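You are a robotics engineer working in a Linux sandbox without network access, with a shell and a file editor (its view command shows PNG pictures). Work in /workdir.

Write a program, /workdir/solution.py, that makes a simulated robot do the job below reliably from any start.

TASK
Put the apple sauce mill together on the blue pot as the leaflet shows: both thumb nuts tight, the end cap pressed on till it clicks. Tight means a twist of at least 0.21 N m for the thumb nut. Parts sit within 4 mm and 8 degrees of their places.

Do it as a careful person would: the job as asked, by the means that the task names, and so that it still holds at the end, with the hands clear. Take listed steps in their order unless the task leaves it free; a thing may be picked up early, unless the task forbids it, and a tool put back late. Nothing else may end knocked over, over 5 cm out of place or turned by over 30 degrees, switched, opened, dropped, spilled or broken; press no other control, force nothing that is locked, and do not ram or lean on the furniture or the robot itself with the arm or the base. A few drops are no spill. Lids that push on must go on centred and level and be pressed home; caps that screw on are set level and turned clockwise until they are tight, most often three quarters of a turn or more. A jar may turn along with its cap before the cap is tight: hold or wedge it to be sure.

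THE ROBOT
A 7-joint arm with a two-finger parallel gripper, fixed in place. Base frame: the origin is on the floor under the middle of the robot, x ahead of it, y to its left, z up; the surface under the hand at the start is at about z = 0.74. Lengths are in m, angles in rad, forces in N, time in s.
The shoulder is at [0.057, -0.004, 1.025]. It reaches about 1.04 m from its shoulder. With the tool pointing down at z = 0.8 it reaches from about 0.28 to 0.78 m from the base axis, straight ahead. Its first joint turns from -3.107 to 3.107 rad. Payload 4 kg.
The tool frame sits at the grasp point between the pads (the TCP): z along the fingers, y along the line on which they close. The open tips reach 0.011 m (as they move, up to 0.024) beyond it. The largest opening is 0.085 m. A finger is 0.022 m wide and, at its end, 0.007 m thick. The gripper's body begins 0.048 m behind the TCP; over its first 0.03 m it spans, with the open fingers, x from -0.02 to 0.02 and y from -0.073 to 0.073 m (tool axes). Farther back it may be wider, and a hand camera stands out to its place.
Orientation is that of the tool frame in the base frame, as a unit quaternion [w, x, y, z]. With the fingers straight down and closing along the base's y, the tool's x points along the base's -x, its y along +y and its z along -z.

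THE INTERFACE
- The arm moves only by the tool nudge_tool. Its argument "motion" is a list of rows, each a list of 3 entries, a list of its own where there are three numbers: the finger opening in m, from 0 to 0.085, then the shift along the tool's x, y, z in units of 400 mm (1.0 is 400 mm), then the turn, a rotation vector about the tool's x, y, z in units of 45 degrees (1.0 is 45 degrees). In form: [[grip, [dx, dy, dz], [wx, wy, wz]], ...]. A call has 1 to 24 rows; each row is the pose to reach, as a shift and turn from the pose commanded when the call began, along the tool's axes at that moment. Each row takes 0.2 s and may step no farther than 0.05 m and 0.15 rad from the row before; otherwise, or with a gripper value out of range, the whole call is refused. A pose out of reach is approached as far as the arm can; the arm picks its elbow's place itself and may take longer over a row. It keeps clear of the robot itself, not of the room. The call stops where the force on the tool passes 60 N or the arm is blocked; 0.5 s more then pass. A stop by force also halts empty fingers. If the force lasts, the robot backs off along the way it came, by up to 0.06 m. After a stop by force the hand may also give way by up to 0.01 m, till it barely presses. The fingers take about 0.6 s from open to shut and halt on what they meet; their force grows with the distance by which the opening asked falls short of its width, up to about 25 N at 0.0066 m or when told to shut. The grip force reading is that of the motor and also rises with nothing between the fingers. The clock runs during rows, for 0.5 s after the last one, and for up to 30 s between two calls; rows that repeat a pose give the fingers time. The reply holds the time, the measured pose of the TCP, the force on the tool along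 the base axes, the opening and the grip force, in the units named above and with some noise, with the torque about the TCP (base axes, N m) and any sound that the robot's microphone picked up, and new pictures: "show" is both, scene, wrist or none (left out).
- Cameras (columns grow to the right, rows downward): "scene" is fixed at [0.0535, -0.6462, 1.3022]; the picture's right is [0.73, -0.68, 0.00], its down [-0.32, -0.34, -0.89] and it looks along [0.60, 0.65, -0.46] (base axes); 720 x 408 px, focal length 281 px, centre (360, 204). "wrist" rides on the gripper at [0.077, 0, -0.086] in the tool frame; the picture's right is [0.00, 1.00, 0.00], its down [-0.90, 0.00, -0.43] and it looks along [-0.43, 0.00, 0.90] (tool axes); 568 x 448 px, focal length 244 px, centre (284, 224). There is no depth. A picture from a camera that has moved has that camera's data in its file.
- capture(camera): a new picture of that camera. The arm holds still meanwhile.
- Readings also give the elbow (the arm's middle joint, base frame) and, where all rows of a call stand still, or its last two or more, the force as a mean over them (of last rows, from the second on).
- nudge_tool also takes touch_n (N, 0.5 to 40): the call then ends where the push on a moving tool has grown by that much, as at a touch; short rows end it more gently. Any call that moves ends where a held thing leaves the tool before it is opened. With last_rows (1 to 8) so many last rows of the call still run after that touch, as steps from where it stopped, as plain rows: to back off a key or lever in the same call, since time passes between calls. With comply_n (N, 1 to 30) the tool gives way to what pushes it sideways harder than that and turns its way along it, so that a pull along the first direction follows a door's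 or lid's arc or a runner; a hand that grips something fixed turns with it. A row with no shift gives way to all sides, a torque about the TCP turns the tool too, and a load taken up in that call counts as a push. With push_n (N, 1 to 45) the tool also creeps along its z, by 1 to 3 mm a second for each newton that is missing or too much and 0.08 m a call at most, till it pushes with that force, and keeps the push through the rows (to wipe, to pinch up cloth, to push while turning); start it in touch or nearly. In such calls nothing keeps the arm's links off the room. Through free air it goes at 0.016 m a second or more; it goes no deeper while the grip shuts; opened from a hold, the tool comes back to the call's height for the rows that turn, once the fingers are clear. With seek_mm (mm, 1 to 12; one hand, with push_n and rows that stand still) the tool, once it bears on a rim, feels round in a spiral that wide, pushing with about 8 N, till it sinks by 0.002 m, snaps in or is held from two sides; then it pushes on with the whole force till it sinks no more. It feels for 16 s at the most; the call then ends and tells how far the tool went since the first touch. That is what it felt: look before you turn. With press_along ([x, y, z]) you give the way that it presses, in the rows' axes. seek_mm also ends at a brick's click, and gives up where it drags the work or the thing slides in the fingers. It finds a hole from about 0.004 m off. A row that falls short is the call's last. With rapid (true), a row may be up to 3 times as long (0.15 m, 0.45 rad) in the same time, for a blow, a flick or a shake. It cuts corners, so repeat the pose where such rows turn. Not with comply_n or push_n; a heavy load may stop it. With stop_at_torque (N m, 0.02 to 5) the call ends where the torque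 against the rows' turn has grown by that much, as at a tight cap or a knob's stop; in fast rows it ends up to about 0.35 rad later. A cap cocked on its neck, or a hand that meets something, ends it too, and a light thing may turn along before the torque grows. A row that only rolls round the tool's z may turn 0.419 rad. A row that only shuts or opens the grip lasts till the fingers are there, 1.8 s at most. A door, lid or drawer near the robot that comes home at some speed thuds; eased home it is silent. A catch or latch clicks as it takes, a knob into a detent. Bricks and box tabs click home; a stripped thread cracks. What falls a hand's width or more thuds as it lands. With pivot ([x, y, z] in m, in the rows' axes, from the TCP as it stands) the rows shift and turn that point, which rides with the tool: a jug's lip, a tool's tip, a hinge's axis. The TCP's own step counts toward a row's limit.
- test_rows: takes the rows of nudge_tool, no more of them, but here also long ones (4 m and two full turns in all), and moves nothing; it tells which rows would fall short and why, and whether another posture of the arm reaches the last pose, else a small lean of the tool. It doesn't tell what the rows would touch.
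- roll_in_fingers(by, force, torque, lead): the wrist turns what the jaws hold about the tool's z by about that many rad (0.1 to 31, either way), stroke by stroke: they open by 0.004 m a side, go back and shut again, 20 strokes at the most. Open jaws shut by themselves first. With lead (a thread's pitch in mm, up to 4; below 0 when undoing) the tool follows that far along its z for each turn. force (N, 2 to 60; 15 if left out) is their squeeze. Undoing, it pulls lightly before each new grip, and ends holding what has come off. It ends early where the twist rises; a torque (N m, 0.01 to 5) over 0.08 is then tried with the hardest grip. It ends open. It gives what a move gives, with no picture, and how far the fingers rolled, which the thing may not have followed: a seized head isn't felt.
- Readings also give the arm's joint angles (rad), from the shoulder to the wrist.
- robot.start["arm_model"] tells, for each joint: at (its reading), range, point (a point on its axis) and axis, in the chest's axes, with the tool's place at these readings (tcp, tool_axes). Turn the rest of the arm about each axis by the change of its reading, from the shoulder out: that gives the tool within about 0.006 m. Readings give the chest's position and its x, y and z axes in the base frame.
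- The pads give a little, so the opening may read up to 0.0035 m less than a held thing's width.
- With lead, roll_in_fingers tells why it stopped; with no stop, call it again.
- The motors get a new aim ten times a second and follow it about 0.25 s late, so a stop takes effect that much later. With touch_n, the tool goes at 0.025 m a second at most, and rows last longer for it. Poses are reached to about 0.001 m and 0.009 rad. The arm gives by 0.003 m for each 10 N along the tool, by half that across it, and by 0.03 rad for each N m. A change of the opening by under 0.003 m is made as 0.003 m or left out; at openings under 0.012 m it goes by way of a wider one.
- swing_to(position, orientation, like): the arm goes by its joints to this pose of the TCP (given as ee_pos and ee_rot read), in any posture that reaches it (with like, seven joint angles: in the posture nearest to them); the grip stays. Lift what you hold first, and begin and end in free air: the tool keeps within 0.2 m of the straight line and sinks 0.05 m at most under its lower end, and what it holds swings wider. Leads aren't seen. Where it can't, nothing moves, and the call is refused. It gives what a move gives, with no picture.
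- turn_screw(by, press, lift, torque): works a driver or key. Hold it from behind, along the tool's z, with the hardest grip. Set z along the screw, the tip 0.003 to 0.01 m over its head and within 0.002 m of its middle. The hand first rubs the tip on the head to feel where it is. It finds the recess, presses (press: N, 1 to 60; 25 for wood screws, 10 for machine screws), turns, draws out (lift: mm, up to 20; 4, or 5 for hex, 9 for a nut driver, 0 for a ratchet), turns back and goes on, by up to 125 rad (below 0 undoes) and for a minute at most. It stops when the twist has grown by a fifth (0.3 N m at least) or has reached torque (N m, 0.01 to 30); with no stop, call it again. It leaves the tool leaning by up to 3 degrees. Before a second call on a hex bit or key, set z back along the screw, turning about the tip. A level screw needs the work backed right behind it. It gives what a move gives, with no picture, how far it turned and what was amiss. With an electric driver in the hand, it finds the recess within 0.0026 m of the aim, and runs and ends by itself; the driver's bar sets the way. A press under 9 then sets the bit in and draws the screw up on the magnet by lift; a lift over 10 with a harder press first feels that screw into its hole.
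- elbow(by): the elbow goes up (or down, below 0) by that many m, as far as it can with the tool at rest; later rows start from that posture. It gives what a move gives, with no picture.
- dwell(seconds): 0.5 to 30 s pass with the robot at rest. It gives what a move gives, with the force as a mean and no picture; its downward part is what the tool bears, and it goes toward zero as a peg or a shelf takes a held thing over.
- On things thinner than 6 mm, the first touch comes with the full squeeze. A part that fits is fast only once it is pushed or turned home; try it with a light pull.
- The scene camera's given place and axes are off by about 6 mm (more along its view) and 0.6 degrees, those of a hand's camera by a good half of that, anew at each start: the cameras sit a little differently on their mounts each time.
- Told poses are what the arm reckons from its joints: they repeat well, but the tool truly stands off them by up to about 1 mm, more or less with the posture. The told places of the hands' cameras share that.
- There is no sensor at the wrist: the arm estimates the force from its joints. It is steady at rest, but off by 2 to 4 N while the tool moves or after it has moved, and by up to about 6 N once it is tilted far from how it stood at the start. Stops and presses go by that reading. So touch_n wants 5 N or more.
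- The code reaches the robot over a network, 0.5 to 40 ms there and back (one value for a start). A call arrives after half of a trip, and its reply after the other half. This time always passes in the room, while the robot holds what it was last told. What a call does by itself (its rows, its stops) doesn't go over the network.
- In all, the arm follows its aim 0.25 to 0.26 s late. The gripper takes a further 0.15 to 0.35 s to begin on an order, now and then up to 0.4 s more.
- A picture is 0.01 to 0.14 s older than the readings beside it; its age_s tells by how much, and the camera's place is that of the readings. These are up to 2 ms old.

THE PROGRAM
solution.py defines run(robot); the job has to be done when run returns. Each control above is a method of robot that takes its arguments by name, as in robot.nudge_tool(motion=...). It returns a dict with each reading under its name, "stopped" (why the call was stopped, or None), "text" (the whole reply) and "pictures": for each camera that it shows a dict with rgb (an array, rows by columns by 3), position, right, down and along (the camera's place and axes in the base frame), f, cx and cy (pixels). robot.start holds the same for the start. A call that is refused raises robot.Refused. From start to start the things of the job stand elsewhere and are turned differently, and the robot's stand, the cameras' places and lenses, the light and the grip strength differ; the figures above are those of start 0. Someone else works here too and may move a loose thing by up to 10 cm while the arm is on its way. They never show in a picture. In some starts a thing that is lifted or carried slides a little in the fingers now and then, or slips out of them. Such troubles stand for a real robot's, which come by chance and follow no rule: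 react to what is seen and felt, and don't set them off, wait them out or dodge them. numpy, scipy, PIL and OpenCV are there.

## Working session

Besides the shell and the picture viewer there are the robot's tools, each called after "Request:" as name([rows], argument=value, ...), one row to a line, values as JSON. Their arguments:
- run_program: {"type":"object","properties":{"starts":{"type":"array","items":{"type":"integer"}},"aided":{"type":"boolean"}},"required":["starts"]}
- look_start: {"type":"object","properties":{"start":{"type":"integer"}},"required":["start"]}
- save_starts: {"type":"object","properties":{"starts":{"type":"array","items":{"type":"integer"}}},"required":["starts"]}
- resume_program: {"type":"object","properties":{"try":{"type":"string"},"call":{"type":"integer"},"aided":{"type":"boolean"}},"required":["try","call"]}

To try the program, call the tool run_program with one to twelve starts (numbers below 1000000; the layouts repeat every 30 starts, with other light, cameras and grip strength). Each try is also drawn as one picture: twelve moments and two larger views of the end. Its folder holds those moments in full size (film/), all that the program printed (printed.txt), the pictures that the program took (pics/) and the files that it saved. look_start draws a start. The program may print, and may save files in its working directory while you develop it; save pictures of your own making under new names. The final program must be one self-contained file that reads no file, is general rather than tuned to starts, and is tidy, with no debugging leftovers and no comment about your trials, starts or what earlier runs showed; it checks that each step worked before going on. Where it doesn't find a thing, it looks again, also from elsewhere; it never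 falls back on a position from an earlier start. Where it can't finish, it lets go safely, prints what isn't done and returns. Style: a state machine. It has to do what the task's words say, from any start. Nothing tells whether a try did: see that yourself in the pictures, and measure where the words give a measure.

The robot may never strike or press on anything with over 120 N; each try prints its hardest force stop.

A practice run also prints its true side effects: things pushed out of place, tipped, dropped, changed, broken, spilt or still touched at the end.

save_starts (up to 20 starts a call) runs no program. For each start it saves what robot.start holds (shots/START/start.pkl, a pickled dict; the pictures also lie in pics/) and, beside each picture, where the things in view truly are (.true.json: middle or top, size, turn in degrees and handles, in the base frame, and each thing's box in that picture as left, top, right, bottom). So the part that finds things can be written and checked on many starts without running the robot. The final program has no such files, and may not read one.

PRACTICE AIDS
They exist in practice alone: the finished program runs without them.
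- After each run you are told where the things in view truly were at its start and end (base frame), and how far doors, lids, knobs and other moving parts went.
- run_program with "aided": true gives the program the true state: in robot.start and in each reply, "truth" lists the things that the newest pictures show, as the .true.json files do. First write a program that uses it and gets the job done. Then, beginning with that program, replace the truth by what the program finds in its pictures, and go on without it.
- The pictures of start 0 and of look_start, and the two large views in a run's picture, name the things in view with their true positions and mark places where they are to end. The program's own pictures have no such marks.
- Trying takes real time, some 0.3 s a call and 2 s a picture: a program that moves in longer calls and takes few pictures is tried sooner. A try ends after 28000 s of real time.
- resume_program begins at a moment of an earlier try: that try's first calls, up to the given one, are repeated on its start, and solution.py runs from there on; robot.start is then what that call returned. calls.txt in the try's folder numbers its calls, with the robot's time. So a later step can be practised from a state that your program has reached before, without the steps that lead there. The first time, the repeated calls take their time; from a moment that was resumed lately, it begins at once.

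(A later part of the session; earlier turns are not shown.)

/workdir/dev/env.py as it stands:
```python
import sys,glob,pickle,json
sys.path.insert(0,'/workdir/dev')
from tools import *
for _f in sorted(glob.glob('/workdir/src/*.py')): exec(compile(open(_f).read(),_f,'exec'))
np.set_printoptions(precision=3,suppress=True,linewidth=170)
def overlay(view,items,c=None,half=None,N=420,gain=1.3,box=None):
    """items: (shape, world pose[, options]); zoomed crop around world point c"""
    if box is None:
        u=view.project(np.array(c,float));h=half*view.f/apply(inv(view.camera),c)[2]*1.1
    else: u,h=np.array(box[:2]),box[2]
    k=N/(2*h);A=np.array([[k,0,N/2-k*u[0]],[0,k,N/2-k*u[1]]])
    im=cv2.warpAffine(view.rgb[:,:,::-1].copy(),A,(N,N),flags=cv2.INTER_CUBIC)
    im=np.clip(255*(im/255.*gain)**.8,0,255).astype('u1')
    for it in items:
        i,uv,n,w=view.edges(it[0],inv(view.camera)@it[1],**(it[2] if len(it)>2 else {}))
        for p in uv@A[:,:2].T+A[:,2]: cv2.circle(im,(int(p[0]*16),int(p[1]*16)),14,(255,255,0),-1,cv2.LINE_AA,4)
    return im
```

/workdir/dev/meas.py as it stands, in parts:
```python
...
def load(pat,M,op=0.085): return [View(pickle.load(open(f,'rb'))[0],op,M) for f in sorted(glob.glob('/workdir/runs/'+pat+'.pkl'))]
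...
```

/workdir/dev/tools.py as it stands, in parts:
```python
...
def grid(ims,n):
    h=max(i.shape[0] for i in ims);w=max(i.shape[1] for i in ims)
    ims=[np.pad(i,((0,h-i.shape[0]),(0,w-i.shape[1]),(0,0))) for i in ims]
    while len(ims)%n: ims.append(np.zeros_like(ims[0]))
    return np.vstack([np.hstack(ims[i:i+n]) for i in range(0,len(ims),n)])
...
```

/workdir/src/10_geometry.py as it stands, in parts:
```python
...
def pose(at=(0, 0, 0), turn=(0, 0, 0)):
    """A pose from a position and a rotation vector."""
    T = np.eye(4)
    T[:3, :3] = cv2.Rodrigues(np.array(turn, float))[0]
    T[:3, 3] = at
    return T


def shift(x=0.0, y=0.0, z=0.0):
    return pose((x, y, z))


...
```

```bash
cd /workdir; ls -la --time-style=full-iso runs/017*/printed.txt runs/017*/solution.py | awk '{print $7,$9}'
```

```text
02:59:04.025488418 runs/017_start0/printed.txt
02:59:03.484696193 runs/017_start0/solution.py
02:59:20.065489094 runs/017_start1/printed.txt
02:59:19.779917528 runs/017_start1/solution.py
02:59:03.629488401 runs/017_start2/printed.txt
02:59:03.331990344 runs/017_start2/solution.py
02:59:20.921870115 runs/017_start3/printed.txt
02:59:20.626206363 runs/017_start3/solution.py
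02:59:05.946316773 runs/017_start4/printed.txt
02:59:03.336457837 runs/017_start4/solution.py
02:59:35.908696634 runs/017_start5/printed.txt
02:59:35.618094836 runs/017_start5/solution.py
02:59:05.809488493 runs/017_start6/printed.txt
02:59:03.950039916 runs/017_start6/solution.py
02:59:32.401489614 runs/017_start7/printed.txt
02:59:32.120938445 runs/017_start7/solution.py
02:59:16.212873927 runs/017_start8/printed.txt
02:59:15.919161937 runs/017_start8/solution.py
02:59:20.223626235 runs/017_start9/printed.txt
02:59:19.936014240 runs/017_start9/solution.py
```

Request:
run_program(starts=[10,11,12,13,14,15,16,17,18,19], aided=true)

```text
start 10: the program ran to its end; ended at 51 s after 33 calls; force stops 0; side effects: none; picture: runs/018_start10/film.png
truly, at the start (base frame, m): mill pot middle [0.576, 0.083, 0.813], turned -90.0 degrees; mill hopper middle [0.736, 0.458, 0.773], turned -85.0 degrees; sieve disc middle [0.459, -0.202, 0.75], turned -141.0 degrees; mill rotor middle [0.724, 0.135, 0.787], turned 94.0 degrees; spacer sleeve middle [0.419, 0.384, 0.755], turned 149.0 degrees; bridge bar middle [0.415, 0.159, 0.745], turned -117.0 degrees; mill crank middle [0.736, -0.205, 0.761], turned 21.0 degrees; thumb nut middle [0.473, 0.345, 0.749], turned 159.0 degrees; thumb nut middle [0.586, 0.335, 0.749], turned -97.0 degrees; end cap middle [0.565, -0.175, 0.748], turned 177.0 degrees
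truly, at the end (base frame, m): mill pot middle [0.576, 0.083, 0.813], turned -90.0 degrees; mill hopper middle [0.736, 0.458, 0.773], turned -85.0 degrees; sieve disc middle [0.459, -0.202, 0.75], turned -141.0 degrees; mill rotor middle [0.724, 0.135, 0.787], turned 94.0 degrees; spacer sleeve middle [0.419, 0.384, 0.755], turned 149.0 degrees; bridge bar middle [0.415, 0.159, 0.745], turned -117.0 degrees; mill crank middle [0.736, -0.205, 0.761], turned 21.0 degrees; thumb nut middle [0.473, 0.345, 0.749], turned 159.0 degrees; thumb nut middle [0.586, 0.335, 0.749], turned -97.0 degrees; end cap middle [0.565, -0.175, 0.748], turned 177.0 degrees; rotor rest middle [0.665, -0.105, 0.756], turned -90.0 degrees

start 11: the program ran to its end; ended at 50 s after 33 calls; force stops 0; side effects: none; picture: runs/018_start11/film.png
truly, at the start (base frame, m): mill pot middle [0.734, 0.012, 0.813], turned -95.0 degrees; mill hopper middle [0.753, 0.307, 0.773], turned -91.0 degrees; sieve disc middle [0.617, -0.253, 0.75], turned -179.0 degrees; mill rotor middle [0.718, -0.291, 0.787], turned -81.0 degrees; spacer sleeve middle [0.52, 0.129, 0.755], turned 65.0 degrees; bridge bar middle [0.466, -0.098, 0.745], turned -56.0 degrees; mill crank middle [0.527, -0.382, 0.761], turned 46.0 degrees; thumb nut middle [0.546, 0.068, 0.749], turned -53.0 degrees; thumb nut middle [0.597, 0.009, 0.749], turned 51.0 degrees; end cap middle [0.885, -0.36, 0.748], turned -90.0 degrees
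truly, at the end (base frame, m): mill pot middle [0.734, 0.012, 0.813], turned -95.0 degrees; mill hopper middle [0.753, 0.307, 0.773], turned -91.0 degrees; sieve disc middle [0.617, -0.253, 0.75], turned -179.0 degrees; mill rotor middle [0.718, -0.291, 0.787], turned -81.0 degrees; spacer sleeve middle [0.52, 0.129, 0.755], turned 65.0 degrees; bridge bar middle [0.466, -0.098, 0.745], turned -56.0 degrees; mill crank middle [0.527, -0.382, 0.761], turned 46.0 degrees; thumb nut middle [0.546, 0.068, 0.749], turned -53.0 degrees; thumb nut middle [0.597, 0.009, 0.749], turned 51.0 degrees; end cap middle [0.885, -0.36, 0.748], turned -90.0 degrees; rotor rest middle [0.792, -0.223, 0.756], turned -109.0 degrees

start 12: the program ran to its end; ended at 51 s after 33 calls; force stops 0; side effects: none; picture: runs/018_start12/film.png
truly, at the start (base frame, m): mill pot middle [0.666, 0.151, 0.813], turned -75.0 degrees; mill hopper middle [0.685, 0.468, 0.773], turned -115.0 degrees; sieve disc middle [0.417, 0.069, 0.75], turned 158.0 degrees; mill rotor middle [0.605, -0.227, 0.787], turned 125.0 degrees; spacer sleeve middle [0.418, 0.375, 0.755], turned -33.0 degrees; bridge bar middle [0.457, -0.147, 0.745], turned 79.0 degrees; mill crank middle [0.562, -0.063, 0.761], turned -74.0 degrees; thumb nut middle [0.807, 0.152, 0.749], turned 7.0 degrees; thumb nut middle [0.489, 0.304, 0.749], turned -47.0 degrees; end cap middle [0.722, -0.133, 0.748], turned -25.0 degrees; topping spoon middle [0.775, -0.24, 0.809], turned -90.0 degrees; rotor rest middle [0.715, -0.055, 0.756], turned -90.0 degrees; topping spoon middle [0.775, -0.29, 0.809], turned -90.0 degrees; caddy deck middle [0.615, -0.408, 0.754], turned -90.0 degrees; topping spoon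 middle [0.775, -0.34, 0.809], turned -90.0 degrees; spoon block middle [0.775, -0.345, 0.755], turned -90.0 degrees
truly, at the end (base frame, m): mill pot middle [0.666, 0.151, 0.813], turned -75.0 degrees; mill hopper middle [0.685, 0.468, 0.773], turned -115.0 degrees; sieve disc middle [0.417, 0.069, 0.75], turned 158.0 degrees; mill rotor middle [0.605, -0.227, 0.787], turned 125.0 degrees; spacer sleeve middle [0.418, 0.375, 0.755], turned -33.0 degrees; bridge bar middle [0.457, -0.147, 0.745], turned 79.0 degrees; mill crank middle [0.562, -0.063, 0.761], turned -74.0 degrees; thumb nut middle [0.807, 0.152, 0.749], turned 7.0 degrees; thumb nut middle [0.489, 0.304, 0.749], turned -47.0 degrees; end cap middle [0.722, -0.133, 0.748], turned -25.0 degrees; rotor rest middle [0.715, -0.055, 0.756], turned -90.0 degrees; caddy deck middle [0.615, -0.408, 0.754], turned -90.0 degrees; topping spoon middle [0.775, -0.24, 0.809], turned -90.0 degrees; topping spoon middle [0.775, -0.29, 0.809], turned -90.0 degrees; topping spoon middle [0.775, -0.34, 0.809], turned -90.0 degrees; spoon block middle [0.775, -0.345, 0.755], turned -90.0 degrees

start 13: the program ran to its end; ended at 52 s after 33 calls; force stops 0; side effects: none; picture: runs/018_start13/film.png
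truly, at the start (base frame, m): mill pot middle [0.627, 0.231, 0.813], turned -78.0 degrees; mill hopper middle [0.645, 0.548, 0.773], turned -105.0 degrees; sieve disc middle [0.561, 0.021, 0.75], turned -92.0 degrees; mill rotor middle [0.602, -0.13, 0.787], turned -133.0 degrees; spacer sleeve middle [0.356, 0.534, 0.755], turned -165.0 degrees; bridge bar middle [0.432, 0.127, 0.745], turned -99.0 degrees; mill crank middle [0.765, -0.093, 0.761], turned -165.0 degrees; thumb nut middle [0.447, 0.417, 0.749], turned 23.0 degrees; thumb nut middle [0.484, 0.544, 0.749], turned 20.0 degrees; end cap middle [0.493, -0.093, 0.748], turned -102.0 degrees
truly, at the end (base frame, m): mill pot middle [0.627, 0.231, 0.813], turned -78.0 degrees; mill hopper middle [0.645, 0.548, 0.773], turned -105.0 degrees; sieve disc middle [0.561, 0.021, 0.75], turned -92.0 degrees; mill rotor middle [0.602, -0.13, 0.787], turned -133.0 degrees; spacer sleeve middle [0.356, 0.534, 0.755], turned -165.0 degrees; bridge bar middle [0.432, 0.127, 0.745], turned -99.0 degrees; mill crank middle [0.765, -0.093, 0.761], turned -165.0 degrees; thumb nut middle [0.447, 0.417, 0.749], turned 23.0 degrees; thumb nut middle [0.484, 0.544, 0.749], turned 20.0 degrees; end cap middle [0.493, -0.093, 0.748], turned -102.0 degrees; rotor rest middle [0.665, -0.005, 0.756], turned -90.0 degrees; apple sauce mill leaflet middle [0.848, 0.17, 0.873], turned -88.0 degrees; topping spoon middle [0.725, -0.19, 0.809], turned -90.0 degrees

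start 14: the program ran to its end; ended at 50 s after 33 calls; force stops 0; side effects: none; picture: runs/018_start14/film.png
truly, at the start (base frame, m): mill pot middle [0.726, 0.063, 0.813], turned -99.0 degrees; mill hopper middle [0.559, 0.446, 0.773], turned -33.0 degrees; sieve disc middle [0.635, -0.197, 0.75], turned -95.0 degrees; mill rotor middle [0.566, -0.138, 0.781], turned -157.0 degrees; spacer sleeve middle [0.562, 0.169, 0.755], turned 51.0 degrees; bridge bar middle [0.459, -0.06, 0.745], turned 104.0 degrees; mill crank middle [0.853, 0.022, 0.761], turned 96.0 degrees; thumb nut middle [0.452, 0.194, 0.749], turned 173.0 degrees; thumb nut middle [0.586, -0.003, 0.749], turned 24.0 degrees; end cap middle [0.55, -0.259, 0.748], turned -158.0 degrees
truly, at the end (base frame, m): mill pot middle [0.726, 0.063, 0.813], turned -99.0 degrees; mill hopper middle [0.559, 0.446, 0.773], turned -33.0 degrees; sieve disc middle [0.635, -0.197, 0.75], turned -95.0 degrees; mill rotor middle [0.566, -0.138, 0.781], turned -157.0 degrees; spacer sleeve middle [0.562, 0.169, 0.755], turned 51.0 degrees; bridge bar middle [0.459, -0.06, 0.745], turned 104.0 degrees; mill crank middle [0.853, 0.022, 0.761], turned 96.0 degrees; thumb nut middle [0.452, 0.194, 0.749], turned 173.0 degrees; thumb nut middle [0.586, -0.003, 0.749], turned 24.0 degrees; end cap middle [0.55, -0.259, 0.748], turned -158.0 degrees; rotor rest middle [0.765, -0.155, 0.756], turned -90.0 degrees

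start 15: the program ran to its end; ended at 51 s after 33 calls; force stops 0; side effects: none; picture: runs/018_start15/film.png
truly, at the start (base frame, m): mill pot middle [0.683, 0.162, 0.813], turned -88.0 degrees; mill hopper middle [0.713, 0.46, 0.773], turned -80.0 degrees; sieve disc middle [0.599, -0.107, 0.75], turned -71.0 degrees; mill rotor middle [0.474, 0.042, 0.787], turned 170.0 degrees; spacer sleeve middle [0.396, 0.316, 0.755], turned 155.0 degrees; bridge bar middle [0.455, 0.23, 0.745], turned -167.0 degrees; mill crank middle [0.792, -0.163, 0.761], turned -138.0 degrees; thumb nut middle [0.574, 0.389, 0.749], turned 82.0 degrees; thumb nut middle [0.512, 0.452, 0.749], turned 100.0 degrees; end cap middle [0.556, -0.012, 0.748], turned 178.0 degrees
truly, at the end (base frame, m): mill pot middle [0.683, 0.162, 0.813], turned -88.0 degrees; mill hopper middle [0.713, 0.46, 0.773], turned -80.0 degrees; sieve disc middle [0.599, -0.107, 0.75], turned -71.0 degrees; mill rotor middle [0.474, 0.042, 0.787], turned 170.0 degrees; spacer sleeve middle [0.396, 0.316, 0.755], turned 155.0 degrees; bridge bar middle [0.455, 0.23, 0.745], turned -167.0 degrees; mill crank middle [0.792, -0.163, 0.761], turned -138.0 degrees; thumb nut middle [0.512, 0.452, 0.749], turned 100.0 degrees; end cap middle [0.556, -0.012, 0.748], turned 178.0 degrees; rotor rest middle [0.715, -0.055, 0.756], turned -90.0 degrees

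start 16: the program ran to its end; ended at 50 s after 33 calls; force stops 0; side effects: none; picture: runs/018_start16/film.png
truly, at the start (base frame, m): mill pot middle [0.734, 0.091, 0.813], turned -96.0 degrees; mill hopper middle [0.636, 0.401, 0.773], turned 99.0 degrees; sieve disc middle [0.432, -0.027, 0.75], turned 69.0 degrees; mill rotor middle [0.563, -0.225, 0.787], turned -34.0 degrees; spacer sleeve middle [0.602, 0.103, 0.755], turned 23.0 degrees; bridge bar middle [0.532, 0.026, 0.745], turned -91.0 degrees; mill crank middle [0.429, -0.143, 0.761], turned -33.0 degrees; thumb nut middle [0.488, 0.233, 0.749], turned 61.0 degrees; thumb nut middle [0.485, 0.327, 0.749], turned 160.0 degrees; end cap middle [0.658, -0.324, 0.748], turned 50.0 degrees
truly, at the end (base frame, m): mill pot middle [0.734, 0.091, 0.813], turned -96.0 degrees; mill hopper middle [0.636, 0.401, 0.773], turned 99.0 degrees; sieve disc middle [0.432, -0.027, 0.75], turned 69.0 degrees; mill rotor middle [0.563, -0.225, 0.787], turned -34.0 degrees; spacer sleeve middle [0.602, 0.103, 0.755], turned 23.0 degrees; bridge bar middle [0.532, 0.026, 0.745], turned -91.0 degrees; mill crank middle [0.429, -0.143, 0.761], turned -33.0 degrees; thumb nut middle [0.488, 0.233, 0.749], turned 61.0 degrees; thumb nut middle [0.485, 0.327, 0.749], turned 160.0 degrees; end cap middle [0.658, -0.324, 0.748], turned 50.0 degrees; rotor rest middle [0.606, -0.172, 0.756], turned -78.0 degrees; apple sauce mill leaflet middle [0.944, 0.05, 0.873], turned -90.0 degrees

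start 17: the program ran to its end; ended at 51 s after 33 calls; force stops 0; side effects: none; picture: runs/018_start17/film.png
truly, at the start (base frame, m): mill pot middle [0.679, 0.19, 0.813], turned 83.0 degrees; mill hopper middle [0.784, 0.505, 0.773], turned -22.0 degrees; sieve disc middle [0.619, -0.081, 0.75], turned -110.0 degrees; mill rotor middle [0.512, -0.108, 0.787], turned 147.0 degrees; spacer sleeve middle [0.502, 0.522, 0.755], turned 87.0 degrees; bridge bar middle [0.472, 0.118, 0.745], turned 106.0 degrees; mill crank middle [0.805, 0.031, 0.761], turned -176.0 degrees; thumb nut middle [0.846, 0.334, 0.749], turned -64.0 degrees; thumb nut middle [0.534, 0.379, 0.749], turned 77.0 degrees; end cap middle [0.651, -0.22, 0.748], turned -115.0 degrees
truly, at the end (base frame, m): mill pot middle [0.679, 0.19, 0.813], turned 83.0 degrees; mill hopper middle [0.784, 0.505, 0.773], turned -22.0 degrees; sieve disc middle [0.619, -0.081, 0.75], turned -110.0 degrees; mill rotor middle [0.512, -0.108, 0.787], turned 147.0 degrees; spacer sleeve middle [0.502, 0.522, 0.755], turned 87.0 degrees; bridge bar middle [0.472, 0.118, 0.745], turned 106.0 degrees; mill crank middle [0.805, 0.031, 0.761], turned -176.0 degrees; thumb nut middle [0.846, 0.334, 0.749], turned -64.0 degrees; thumb nut middle [0.534, 0.379, 0.749], turned 77.0 degrees; end cap middle [0.651, -0.22, 0.748], turned -115.0 degrees; rotor rest middle [0.765, -0.055, 0.756], turned -90.0 degrees

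start 18: the program ran to its end; ended at 52 s after 33 calls; force stops 0; side effects: none; picture: runs/018_start18/film.png
truly, at the start (base frame, m): mill pot middle [0.705, 0.165, 0.813], turned -168.0 degrees; mill hopper middle [0.752, 0.44, 0.773], turned 70.0 degrees; sieve disc middle [0.541, -0.189, 0.75], turned 97.0 degrees; mill rotor middle [0.525, -0.098, 0.787], turned -122.0 degrees; spacer sleeve middle [0.395, 0.438, 0.755], turned -2.0 degrees; bridge bar middle [0.455, 0.282, 0.745], turned 36.0 degrees; mill crank middle [0.663, -0.14, 0.761], turned -82.0 degrees; thumb nut middle [0.608, -0.034, 0.749], turned -35.0 degrees; thumb nut middle [0.479, 0.429, 0.749], turned 70.0 degrees; end cap middle [0.73, -0.124, 0.748], turned 68.0 degrees; rotor rest middle [0.765, -0.055, 0.756], turned -90.0 degrees; topping spoon middle [0.825, -0.24, 0.809], turned -90.0 degrees; topping spoon middle [0.825, -0.29, 0.809], turned -90.0 degrees; caddy deck middle [0.665, -0.408, 0.754], turned -90.0 degrees
truly, at the end (base frame, m): mill pot middle [0.705, 0.165, 0.813], turned -168.0 degrees; mill hopper middle [0.752, 0.44, 0.773], turned 70.0 degrees; sieve disc middle [0.541, -0.189, 0.75], turned 97.0 degrees; mill rotor middle [0.525, -0.098, 0.787], turned -122.0 degrees; spacer sleeve middle [0.395, 0.438, 0.755], turned -2.0 degrees; bridge bar middle [0.455, 0.282, 0.745], turned 36.0 degrees; mill crank middle [0.663, -0.14, 0.761], turned -82.0 degrees; thumb nut middle [0.608, -0.034, 0.749], turned -35.0 degrees; thumb nut middle [0.479, 0.429, 0.749], turned 70.0 degrees

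start 19: the program ran to its end; ended at 52 s after 33 calls; force stops 0; side effects: none; picture: runs/018_start19/film.png
truly, at the start (base frame, m): mill pot middle [0.768, 0.038, 0.813], turned -95.0 degrees; mill hopper middle [0.853, 0.43, 0.773], turned -65.0 degrees; sieve disc middle [0.621, -0.197, 0.75], turned -36.0 degrees; mill rotor middle [0.511, -0.252, 0.787], turned 131.0 degrees; spacer sleeve middle [0.736, 0.246, 0.755], turned 151.0 degrees; bridge bar middle [0.48, 0.137, 0.745], turned -80.0 degrees; mill crank middle [0.451, -0.083, 0.761], turned 107.0 degrees; thumb nut middle [0.606, -0.017, 0.749], turned -110.0 degrees; thumb nut middle [0.586, 0.259, 0.749], turned -143.0 degrees; end cap middle [0.661, -0.309, 0.748], turned 115.0 degrees
truly, at the end (base frame, m): mill pot middle [0.768, 0.038, 0.813], turned -95.0 degrees; mill hopper middle [0.853, 0.43, 0.773], turned -65.0 degrees; sieve disc middle [0.621, -0.197, 0.75], turned -36.0 degrees; mill rotor middle [0.511, -0.252, 0.787], turned 131.0 degrees; spacer sleeve middle [0.736, 0.246, 0.755], turned 151.0 degrees; bridge bar middle [0.48, 0.137, 0.745], turned -80.0 degrees; mill crank middle [0.451, -0.083, 0.761], turned 107.0 degrees; thumb nut middle [0.606, -0.017, 0.749], turned -110.0 degrees; thumb nut middle [0.586, 0.259, 0.749], turned -143.0 degrees; end cap middle [0.661, -0.309, 0.748], turned 115.0 degrees; rotor rest middle [0.765, -0.155, 0.756], turned -90.0 degrees
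```

Request:
run_program(starts=[20,21,22,23,24,25,26,27,28,29], aided=true)

```text
start 20: the program ran to its end; ended at 51 s after 33 calls; force stops 0; side effects: none; picture: runs/019_start20/film.png
truly, at the start (base frame, m): mill pot middle [0.633, 0.062, 0.813], turned -95.0 degrees; mill hopper middle [0.637, 0.317, 0.773], turned 4.0 degrees; sieve disc middle [0.553, -0.146, 0.75], turned -88.0 degrees; mill rotor middle [0.443, -0.268, 0.787], turned 160.0 degrees; spacer sleeve middle [0.455, 0.381, 0.755], turned -21.0 degrees; bridge bar middle [0.397, -0.003, 0.745], turned -33.0 degrees; mill crank middle [0.618, -0.289, 0.761], turned 138.0 degrees; thumb nut middle [0.403, 0.426, 0.749], turned 21.0 degrees; thumb nut middle [0.429, 0.22, 0.749], turned 102.0 degrees; end cap middle [0.448, -0.126, 0.748], turned -124.0 degrees; caddy deck middle [0.565, -0.508, 0.754], turned -90.0 degrees; topping spoon middle [0.725, -0.34, 0.809], turned -90.0 degrees; rotor rest middle [0.665, -0.155, 0.756], turned -90.0 degrees; topping spoon middle [0.725, -0.39, 0.809], turned -90.0 degrees
truly, at the end (base frame, m): mill pot middle [0.633, 0.062, 0.813], turned -95.0 degrees; mill hopper middle [0.637, 0.317, 0.773], turned 4.0 degrees; sieve disc middle [0.553, -0.146, 0.75], turned -88.0 degrees; mill rotor middle [0.443, -0.268, 0.787], turned 160.0 degrees; spacer sleeve middle [0.455, 0.381, 0.755], turned -21.0 degrees; bridge bar middle [0.397, -0.003, 0.745], turned -33.0 degrees; mill crank middle [0.618, -0.289, 0.761], turned 138.0 degrees; thumb nut middle [0.403, 0.426, 0.749], turned 21.0 degrees; thumb nut middle [0.429, 0.22, 0.749], turned 102.0 degrees; end cap middle [0.448, -0.126, 0.748], turned -124.0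 degrees; rotor rest middle [0.665, -0.155, 0.756], turned -90.0 degrees

start 21: the program ran to its end; ended at 52 s after 33 calls; force stops 0; side effects: none; picture: runs/019_start21/film.png
truly, at the start (base frame, m): mill pot middle [0.722, 0.164, 0.813], turned 9.0 degrees; mill hopper middle [0.687, 0.511, 0.773], turned -74.0 degrees; sieve disc middle [0.613, -0.008, 0.75], turned -94.0 degrees; mill rotor middle [0.848, -0.065, 0.787], turned -105.0 degrees; spacer sleeve middle [0.513, 0.545, 0.755], turned 4.0 degrees; bridge bar middle [0.704, 0.316, 0.745], turned 1.0 degrees; mill crank middle [0.478, -0.074, 0.761], turned 116.0 degrees; thumb nut middle [0.528, 0.315, 0.749], turned 43.0 degrees; thumb nut middle [0.535, 0.395, 0.749], turned -93.0 degrees; end cap middle [0.489, 0.073, 0.748], turned 124.0 degrees
truly, at the end (base frame, m): mill pot middle [0.722, 0.164, 0.813], turned 9.0 degrees; mill hopper middle [0.687, 0.511, 0.773], turned -74.0 degrees; sieve disc middle [0.613, -0.008, 0.75], turned -94.0 degrees; mill rotor middle [0.848, -0.065, 0.787], turned -105.0 degrees; spacer sleeve middle [0.513, 0.545, 0.755], turned 4.0 degrees; bridge bar middle [0.704, 0.316, 0.745], turned 1.0 degrees; mill crank middle [0.478, -0.074, 0.761], turned 116.0 degrees; thumb nut middle [0.528, 0.315, 0.749], turned 43.0 degrees; thumb nut middle [0.535, 0.395, 0.749], turned -93.0 degrees; end cap middle [0.489, 0.073, 0.748], turned 124.0 degrees; rotor rest middle [0.765, -0.005, 0.756], turned -90.0 degrees; apple sauce mill leaflet middle [0.994, 0.2, 0.873], turned -90.0 degrees

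start 22: the program ran to its end; ended at 51 s after 33 calls; force stops 0; side effects: none; picture: runs/019_start22/film.png
truly, at the start (base frame, m): mill pot middle [0.74, 0.101, 0.813], turned -93.0 degrees; mill hopper middle [0.725, 0.375, 0.773], turned -90.0 degrees; sieve disc middle [0.626, -0.123, 0.75], turned -111.0 degrees; mill rotor middle [0.567, 0.084, 0.781], turned 110.0 degrees; spacer sleeve middle [0.496, 0.244, 0.755], turned -49.0 degrees; bridge bar middle [0.465, -0.04, 0.745], turned -120.0 degrees; mill crank middle [0.754, -0.211, 0.761], turned -131.0 degrees; thumb nut middle [0.565, 0.389, 0.749], turned -151.0 degrees; thumb nut middle [0.844, 0.261, 0.749], turned -43.0 degrees; end cap middle [0.558, -0.303, 0.748], turned -74.0 degrees
truly, at the end (base frame, m): mill pot middle [0.74, 0.101, 0.813], turned -93.0 degrees; mill hopper middle [0.725, 0.375, 0.773], turned -90.0 degrees; sieve disc middle [0.626, -0.123, 0.75], turned -111.0 degrees; mill rotor middle [0.567, 0.084, 0.781], turned 110.0 degrees; spacer sleeve middle [0.496, 0.244, 0.755], turned -49.0 degrees; bridge bar middle [0.465, -0.04, 0.745], turned -120.0 degrees; mill crank middle [0.754, -0.211, 0.761], turned -131.0 degrees; thumb nut middle [0.844, 0.261, 0.749], turned -43.0 degrees; end cap middle [0.558, -0.303, 0.748], turned -74.0 degrees; rotor rest middle [0.765, -0.105, 0.756], turned -90.0 degrees

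start 23: the program ran to its end; ended at 52 s after 33 calls; force stops 0; side effects: none; picture: runs/019_start23/film.png
truly, at the start (base frame, m): mill pot middle [0.716, 0.132, 0.813], turned -82.0 degrees; mill hopper middle [0.753, 0.42, 0.773], turned -85.0 degrees; sieve disc middle [0.531, 0.038, 0.75], turned -32.0 degrees; mill rotor middle [0.579, -0.121, 0.787], turned -154.0 degrees; spacer sleeve middle [0.601, 0.455, 0.755], turned -90.0 degrees; bridge bar middle [0.506, 0.295, 0.745], turned 102.0 degrees; mill crank middle [0.722, -0.177, 0.761], turned 29.0 degrees; thumb nut middle [0.529, 0.477, 0.749], turned -30.0 degrees; thumb nut middle [0.592, 0.374, 0.749], turned 11.0 degrees; end cap middle [0.42, -0.046, 0.748], turned -65.0 degrees
truly, at the end (base frame, m): mill pot middle [0.716, 0.132, 0.813], turned -82.0 degrees; mill hopper middle [0.753, 0.42, 0.773], turned -85.0 degrees; sieve disc middle [0.531, 0.038, 0.75], turned -32.0 degrees; mill rotor middle [0.579, -0.121, 0.787], turned -154.0 degrees; spacer sleeve middle [0.601, 0.455, 0.755], turned -90.0 degrees; bridge bar middle [0.506, 0.295, 0.745], turned 102.0 degrees; mill crank middle [0.722, -0.177, 0.761], turned 29.0 degrees; thumb nut middle [0.529, 0.477, 0.749], turned -30.0 degrees; thumb nut middle [0.592, 0.374, 0.749], turned 11.0 degrees; end cap middle [0.42, -0.046, 0.748], turned -65.0 degrees

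start 24: the program ran to its end; ended at 51 s after 33 calls; force stops 0; side effects: none; picture: runs/019_start24/film.png
truly, at the start (base frame, m): mill pot middle [0.644, 0.01, 0.813], turned -99.0 degrees; mill hopper middle [0.642, 0.337, 0.773], turned 78.0 degrees; sieve disc middle [0.495, -0.218, 0.75], turned -90.0 degrees; mill rotor middle [0.39, -0.216, 0.787], turned -38.0 degrees; spacer sleeve middle [0.323, 0.219, 0.755], turned -105.0 degrees; bridge bar middle [0.496, -0.012, 0.745], turned -102.0 degrees; mill crank middle [0.57, -0.366, 0.761], turned 32.0 degrees; thumb nut middle [0.446, 0.151, 0.749], turned 66.0 degrees; thumb nut middle [0.366, 0.099, 0.749], turned 9.0 degrees; end cap middle [0.385, -0.025, 0.748], turned 97.0 degrees; rotor rest middle [0.665, -0.205, 0.756], turned -90.0 degrees
truly, at the end (base frame, m): mill pot middle [0.644, 0.01, 0.813], turned -99.0 degrees; mill hopper middle [0.642, 0.337, 0.773], turned 78.0 degrees; sieve disc middle [0.495, -0.218, 0.75], turned -90.0 degrees; mill rotor middle [0.39, -0.216, 0.787], turned -38.0 degrees; spacer sleeve middle [0.323, 0.219, 0.755], turned -105.0 degrees; bridge bar middle [0.496, -0.012, 0.745], turned -102.0 degrees; mill crank middle [0.57, -0.366, 0.761], turned 32.0 degrees; thumb nut middle [0.446, 0.151, 0.749], turned 66.0 degrees; thumb nut middle [0.366, 0.099, 0.749], turned 9.0 degrees; end cap middle [0.385, -0.025, 0.748], turned 97.0 degrees; rotor rest middle [0.665, -0.205, 0.756], turned -90.0 degrees; apple sauce mill leaflet middle [0.882, 0.083, 0.873], turned -90.0 degrees

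start 25: the program ran to its end; ended at 52 s after 33 calls; force stops 0; side effects: none; picture: runs/019_start25/film.png
truly, at the start (base frame, m): mill pot middle [0.652, 0.066, 0.813], turned -115.0 degrees; mill hopper middle [0.664, 0.395, 0.773], turned 91.0 degrees; sieve disc middle [0.521, -0.149, 0.75], turned -179.0 degrees; mill rotor middle [0.658, -0.166, 0.801], turned -122.0 degrees; spacer sleeve middle [0.468, 0.267, 0.755], turned 104.0 degrees; bridge bar middle [0.402, 0.046, 0.745], turned 94.0 degrees; mill crank middle [0.466, -0.284, 0.761], turned -107.0 degrees; thumb nut middle [0.39, 0.374, 0.749], turned -8.0 degrees; thumb nut middle [0.485, 0.052, 0.749], turned -125.0 degrees; end cap middle [0.709, -0.264, 0.748], turned -115.0 degrees; rotor rest middle [0.628, -0.169, 0.756], turned -95.0 degrees; topping spoon middle [0.725, -0.34, 0.809], turned -90.0 degrees; topping spoon middle [0.725, -0.39, 0.809], turned -90.0 degrees; topping spoon middle [0.725, -0.44, 0.809], turned -90.0 degrees; caddy deck middle [0.565, -0.508, 0.754], turned -90.0 degrees; spoon block middle [0.725, -0.445, 0.755], turned -90.0 degrees
truly, at the end (base frame, m): mill pot middle [0.652, 0.066, 0.813], turned -115.0 degrees; mill hopper middle [0.664, 0.395, 0.773], turned 91.0 degrees; sieve disc middle [0.521, -0.149, 0.75], turned -179.0 degrees; mill rotor middle [0.658, -0.166, 0.801], turned -122.0 degrees; spacer sleeve middle [0.468, 0.267, 0.755], turned 104.0 degrees; bridge bar middle [0.402, 0.046, 0.745], turned 94.0 degrees; mill crank middle [0.466, -0.284, 0.761], turned -107.0 degrees; thumb nut middle [0.39, 0.374, 0.749], turned -8.0 degrees; thumb nut middle [0.485, 0.052, 0.749], turned -125.0 degrees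; end cap middle [0.709, -0.264, 0.748], turned -115.0 degrees; rotor rest middle [0.628, -0.169, 0.756], turned -95.0 degrees

start 26: the program ran to its end; ended at 51 s after 33 calls; force stops 0; side effects: none; picture: runs/019_start26/film.png
truly, at the start (base frame, m): mill pot middle [0.651, 0.051, 0.813], turned -89.0 degrees; mill hopper middle [0.631, 0.361, 0.773], turned -103.0 degrees; sieve disc middle [0.432, -0.068, 0.75], turned 155.0 degrees; mill rotor middle [0.403, -0.199, 0.787], turned -93.0 degrees; spacer sleeve middle [0.465, 0.167, 0.755], turned -129.0 degrees; bridge bar middle [0.357, 0.128, 0.745], turned 57.0 degrees; mill crank middle [0.547, -0.221, 0.761], turned 18.0 degrees; thumb nut middle [0.358, 0.269, 0.749], turned 83.0 degrees; thumb nut middle [0.457, 0.439, 0.749], turned -20.0 degrees
truly, at the end (base frame, m): mill pot middle [0.651, 0.051, 0.813], turned -89.0 degrees; mill hopper middle [0.631, 0.361, 0.773], turned -103.0 degrees; sieve disc middle [0.432, -0.068, 0.75], turned 155.0 degrees; mill rotor middle [0.403, -0.199, 0.787], turned -93.0 degrees; spacer sleeve middle [0.465, 0.167, 0.755], turned -129.0 degrees; bridge bar middle [0.357, 0.128, 0.745], turned 57.0 degrees; mill crank middle [0.547, -0.221, 0.761], turned 18.0 degrees; thumb nut middle [0.358, 0.269, 0.749], turned 83.0 degrees; thumb nut middle [0.457, 0.439, 0.749], turned -20.0 degrees

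start 27: the program ran to its end; ended at 50 s after 33 calls; force stops 0; side effects: none; picture: runs/019_start27/film.png
truly, at the start (base frame, m): mill pot middle [0.398, 0.09, 0.813], turned -10.0 degrees; mill hopper middle [0.695, 0.383, 0.773], turned 8.0 degrees; sieve disc middle [0.448, -0.178, 0.75], turned -20.0 degrees; mill rotor middle [0.503, -0.191, 0.787], turned 116.0 degrees; spacer sleeve middle [0.532, 0.452, 0.755], turned -118.0 degrees; bridge bar middle [0.451, -0.059, 0.745], turned -8.0 degrees; mill crank middle [0.752, 0.1, 0.761], turned -42.0 degrees; thumb nut middle [0.564, 0.21, 0.749], turned 22.0 degrees; thumb nut middle [0.378, 0.23, 0.749], turned -94.0 degrees; end cap middle [0.638, -0.004, 0.748], turned -41.0 degrees
truly, at the end (base frame, m): mill pot middle [0.398, 0.09, 0.813], turned -10.0 degrees; mill hopper middle [0.695, 0.383, 0.773], turned 8.0 degrees; sieve disc middle [0.448, -0.178, 0.75], turned -20.0 degrees; mill rotor middle [0.503, -0.191, 0.787], turned 116.0 degrees; spacer sleeve middle [0.532, 0.452, 0.755], turned -118.0 degrees; bridge bar middle [0.451, -0.059, 0.745], turned -8.0 degrees; mill crank middle [0.752, 0.1, 0.761], turned -42.0 degrees; thumb nut middle [0.564, 0.21, 0.749], turned 22.0 degrees; thumb nut middle [0.378, 0.23, 0.749], turned -94.0 degrees; end cap middle [0.638, -0.004, 0.748], turned -41.0 degrees; rotor rest middle [0.715, -0.055, 0.756], turned -90.0 degrees; topping spoon middle [0.775, -0.24, 0.809], turned -90.0 degrees; topping spoon middle [0.775, -0.29, 0.809], turned -90.0 degrees; caddy deck middle [0.615, -0.408, 0.754], turned -90.0 degrees; topping spoon middle [0.775, -0.34, 0.809], turned -90.0 degrees

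start 28: the program ran to its end; ended at 51 s after 33 calls; force stops 0; side effects: none; picture: runs/019_start28/film.png
truly, at the start (base frame, m): mill pot middle [0.773, 0.02, 0.813], turned -88.0 degrees; mill hopper middle [0.793, 0.372, 0.773], turned -87.0 degrees; sieve disc middle [0.6, -0.262, 0.75], turned -62.0 degrees; mill rotor middle [0.534, -0.083, 0.787], turned -143.0 degrees; bridge bar middle [0.649, 0.043, 0.745], turned -85.0 degrees; mill crank middle [0.733, -0.256, 0.761], turned -27.0 degrees; thumb nut middle [0.486, 0.151, 0.749], turned -160.0 degrees; thumb nut middle [0.553, 0.141, 0.749], turned -124.0 degrees; end cap middle [0.701, -0.135, 0.748], turned -163.0 degrees
truly, at the end (base frame, m): mill pot middle [0.773, 0.02, 0.813], turned -88.0 degrees; mill hopper middle [0.793, 0.372, 0.773], turned -87.0 degrees; sieve disc middle [0.6, -0.262, 0.75], turned -62.0 degrees; mill rotor middle [0.534, -0.083, 0.787], turned -143.0 degrees; spacer sleeve middle [0.584, 0.431, 0.755], turned 176.0 degrees; bridge bar middle [0.649, 0.043, 0.745], turned -85.0 degrees; mill crank middle [0.733, -0.256, 0.761], turned -27.0 degrees; thumb nut middle [0.486, 0.151, 0.749], turned -160.0 degrees; thumb nut middle [0.553, 0.141, 0.749], turned -124.0 degrees; end cap middle [0.701, -0.135, 0.748], turned -163.0 degrees; rotor rest middle [0.815, -0.155, 0.756], turned -90.0 degrees; apple sauce mill leaflet middle [1.031, 0.016, 0.873], turned -91.0 degrees

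start 29: the program ran to its end; ended at 51 s after 33 calls; force stops 0; side effects: none; picture: runs/019_start29/film.png
truly, at the start (base frame, m): mill pot middle [0.74, 0.073, 0.813], turned 100.0 degrees; mill hopper middle [0.765, 0.394, 0.773], turned -90.0 degrees; sieve disc middle [0.697, -0.143, 0.75], turned -150.0 degrees; mill rotor middle [0.597, 0.103, 0.787], turned -96.0 degrees; spacer sleeve middle [0.614, 0.278, 0.755], turned -118.0 degrees; bridge bar middle [0.436, 0.243, 0.745], turned -114.0 degrees; mill crank middle [0.453, -0.171, 0.761], turned 19.0 degrees; thumb nut middle [0.555, -0.158, 0.749], turned -2.0 degrees; end cap middle [0.718, -0.277, 0.748], turned -120.0 degrees
truly, at the end (base frame, m): mill pot middle [0.74, 0.073, 0.813], turned 100.0 degrees; mill hopper middle [0.765, 0.394, 0.773], turned -90.0 degrees; sieve disc middle [0.697, -0.143, 0.75], turned -150.0 degrees; mill rotor middle [0.597, 0.103, 0.787], turned -96.0 degrees; spacer sleeve middle [0.614, 0.278, 0.755], turned -118.0 degrees; bridge bar middle [0.436, 0.243, 0.745], turned -114.0 degrees; mill crank middle [0.453, -0.171, 0.761], turned 19.0 degrees; thumb nut middle [0.555, -0.158, 0.749], turned -2.0 degrees; end cap middle [0.718, -0.277, 0.748], turned -120.0 degrees
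```

```bash
cd /workdir
cat > dev/data.py <<'EOF'
exec(open('/workdir/dev/env.py').read())
import os,time
NAMES={'mill pot':'pot','mill hopper':'hopper','sieve disc':'disc','mill rotor':'rotor','spacer sleeve':'sleeve','bridge bar':'bar','mill crank':'crank','thumb nut':'nut','end cap':'cap'}
def raw(s): return [pickle.load(open(f,'rb')) for f in sorted(glob.glob(f'/workdir/runs/01[789]_start{s}/*.pkl'))]
def truth_of(R):
    T={}
    for d in R:
        for t in d['truth']: T[(t['name'],tuple(np.round(t['centre'],2)))]=t
    return list(T.values())
def tpose(t):
    T=pose(t['centre'][:2]+[t['foot_top_z'][0]],(0,0,np.radians(t['yaw'])))
    return T@shift(-.032) if t['name']=='mill crank' else T
def bright(rgb): return np.clip(255*(rgb[:,:,::-1]/255.*1.2)**.8,0,255).astype('u1').copy()
EOF
python - <<'EOF'
exec(open('/workdir/dev/data.py').read())
for s in range(30):
    R=raw(s);T=truth_of(R);T5=truth_of(R[:5])
    n=lambda T:sum(t['name'] in NAMES for t in T)
    if n(T)!=10 or n(T5)!=10: print(s,n(T5),n(T),[(t['name'],t['centre']) for t in T if t not in T5 and t['name'] in NAMES])
ims=[bright(raw(s)[i]['pc']['rgb']) for s,I in((29,(0,3,4)),(11,(1,2,9)),(9,(0,1,2))) for i in I]
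cv2.imwrite('/workdir/pics/a.png',grid(ims,3))
EOF
```

```text
(no output)
```

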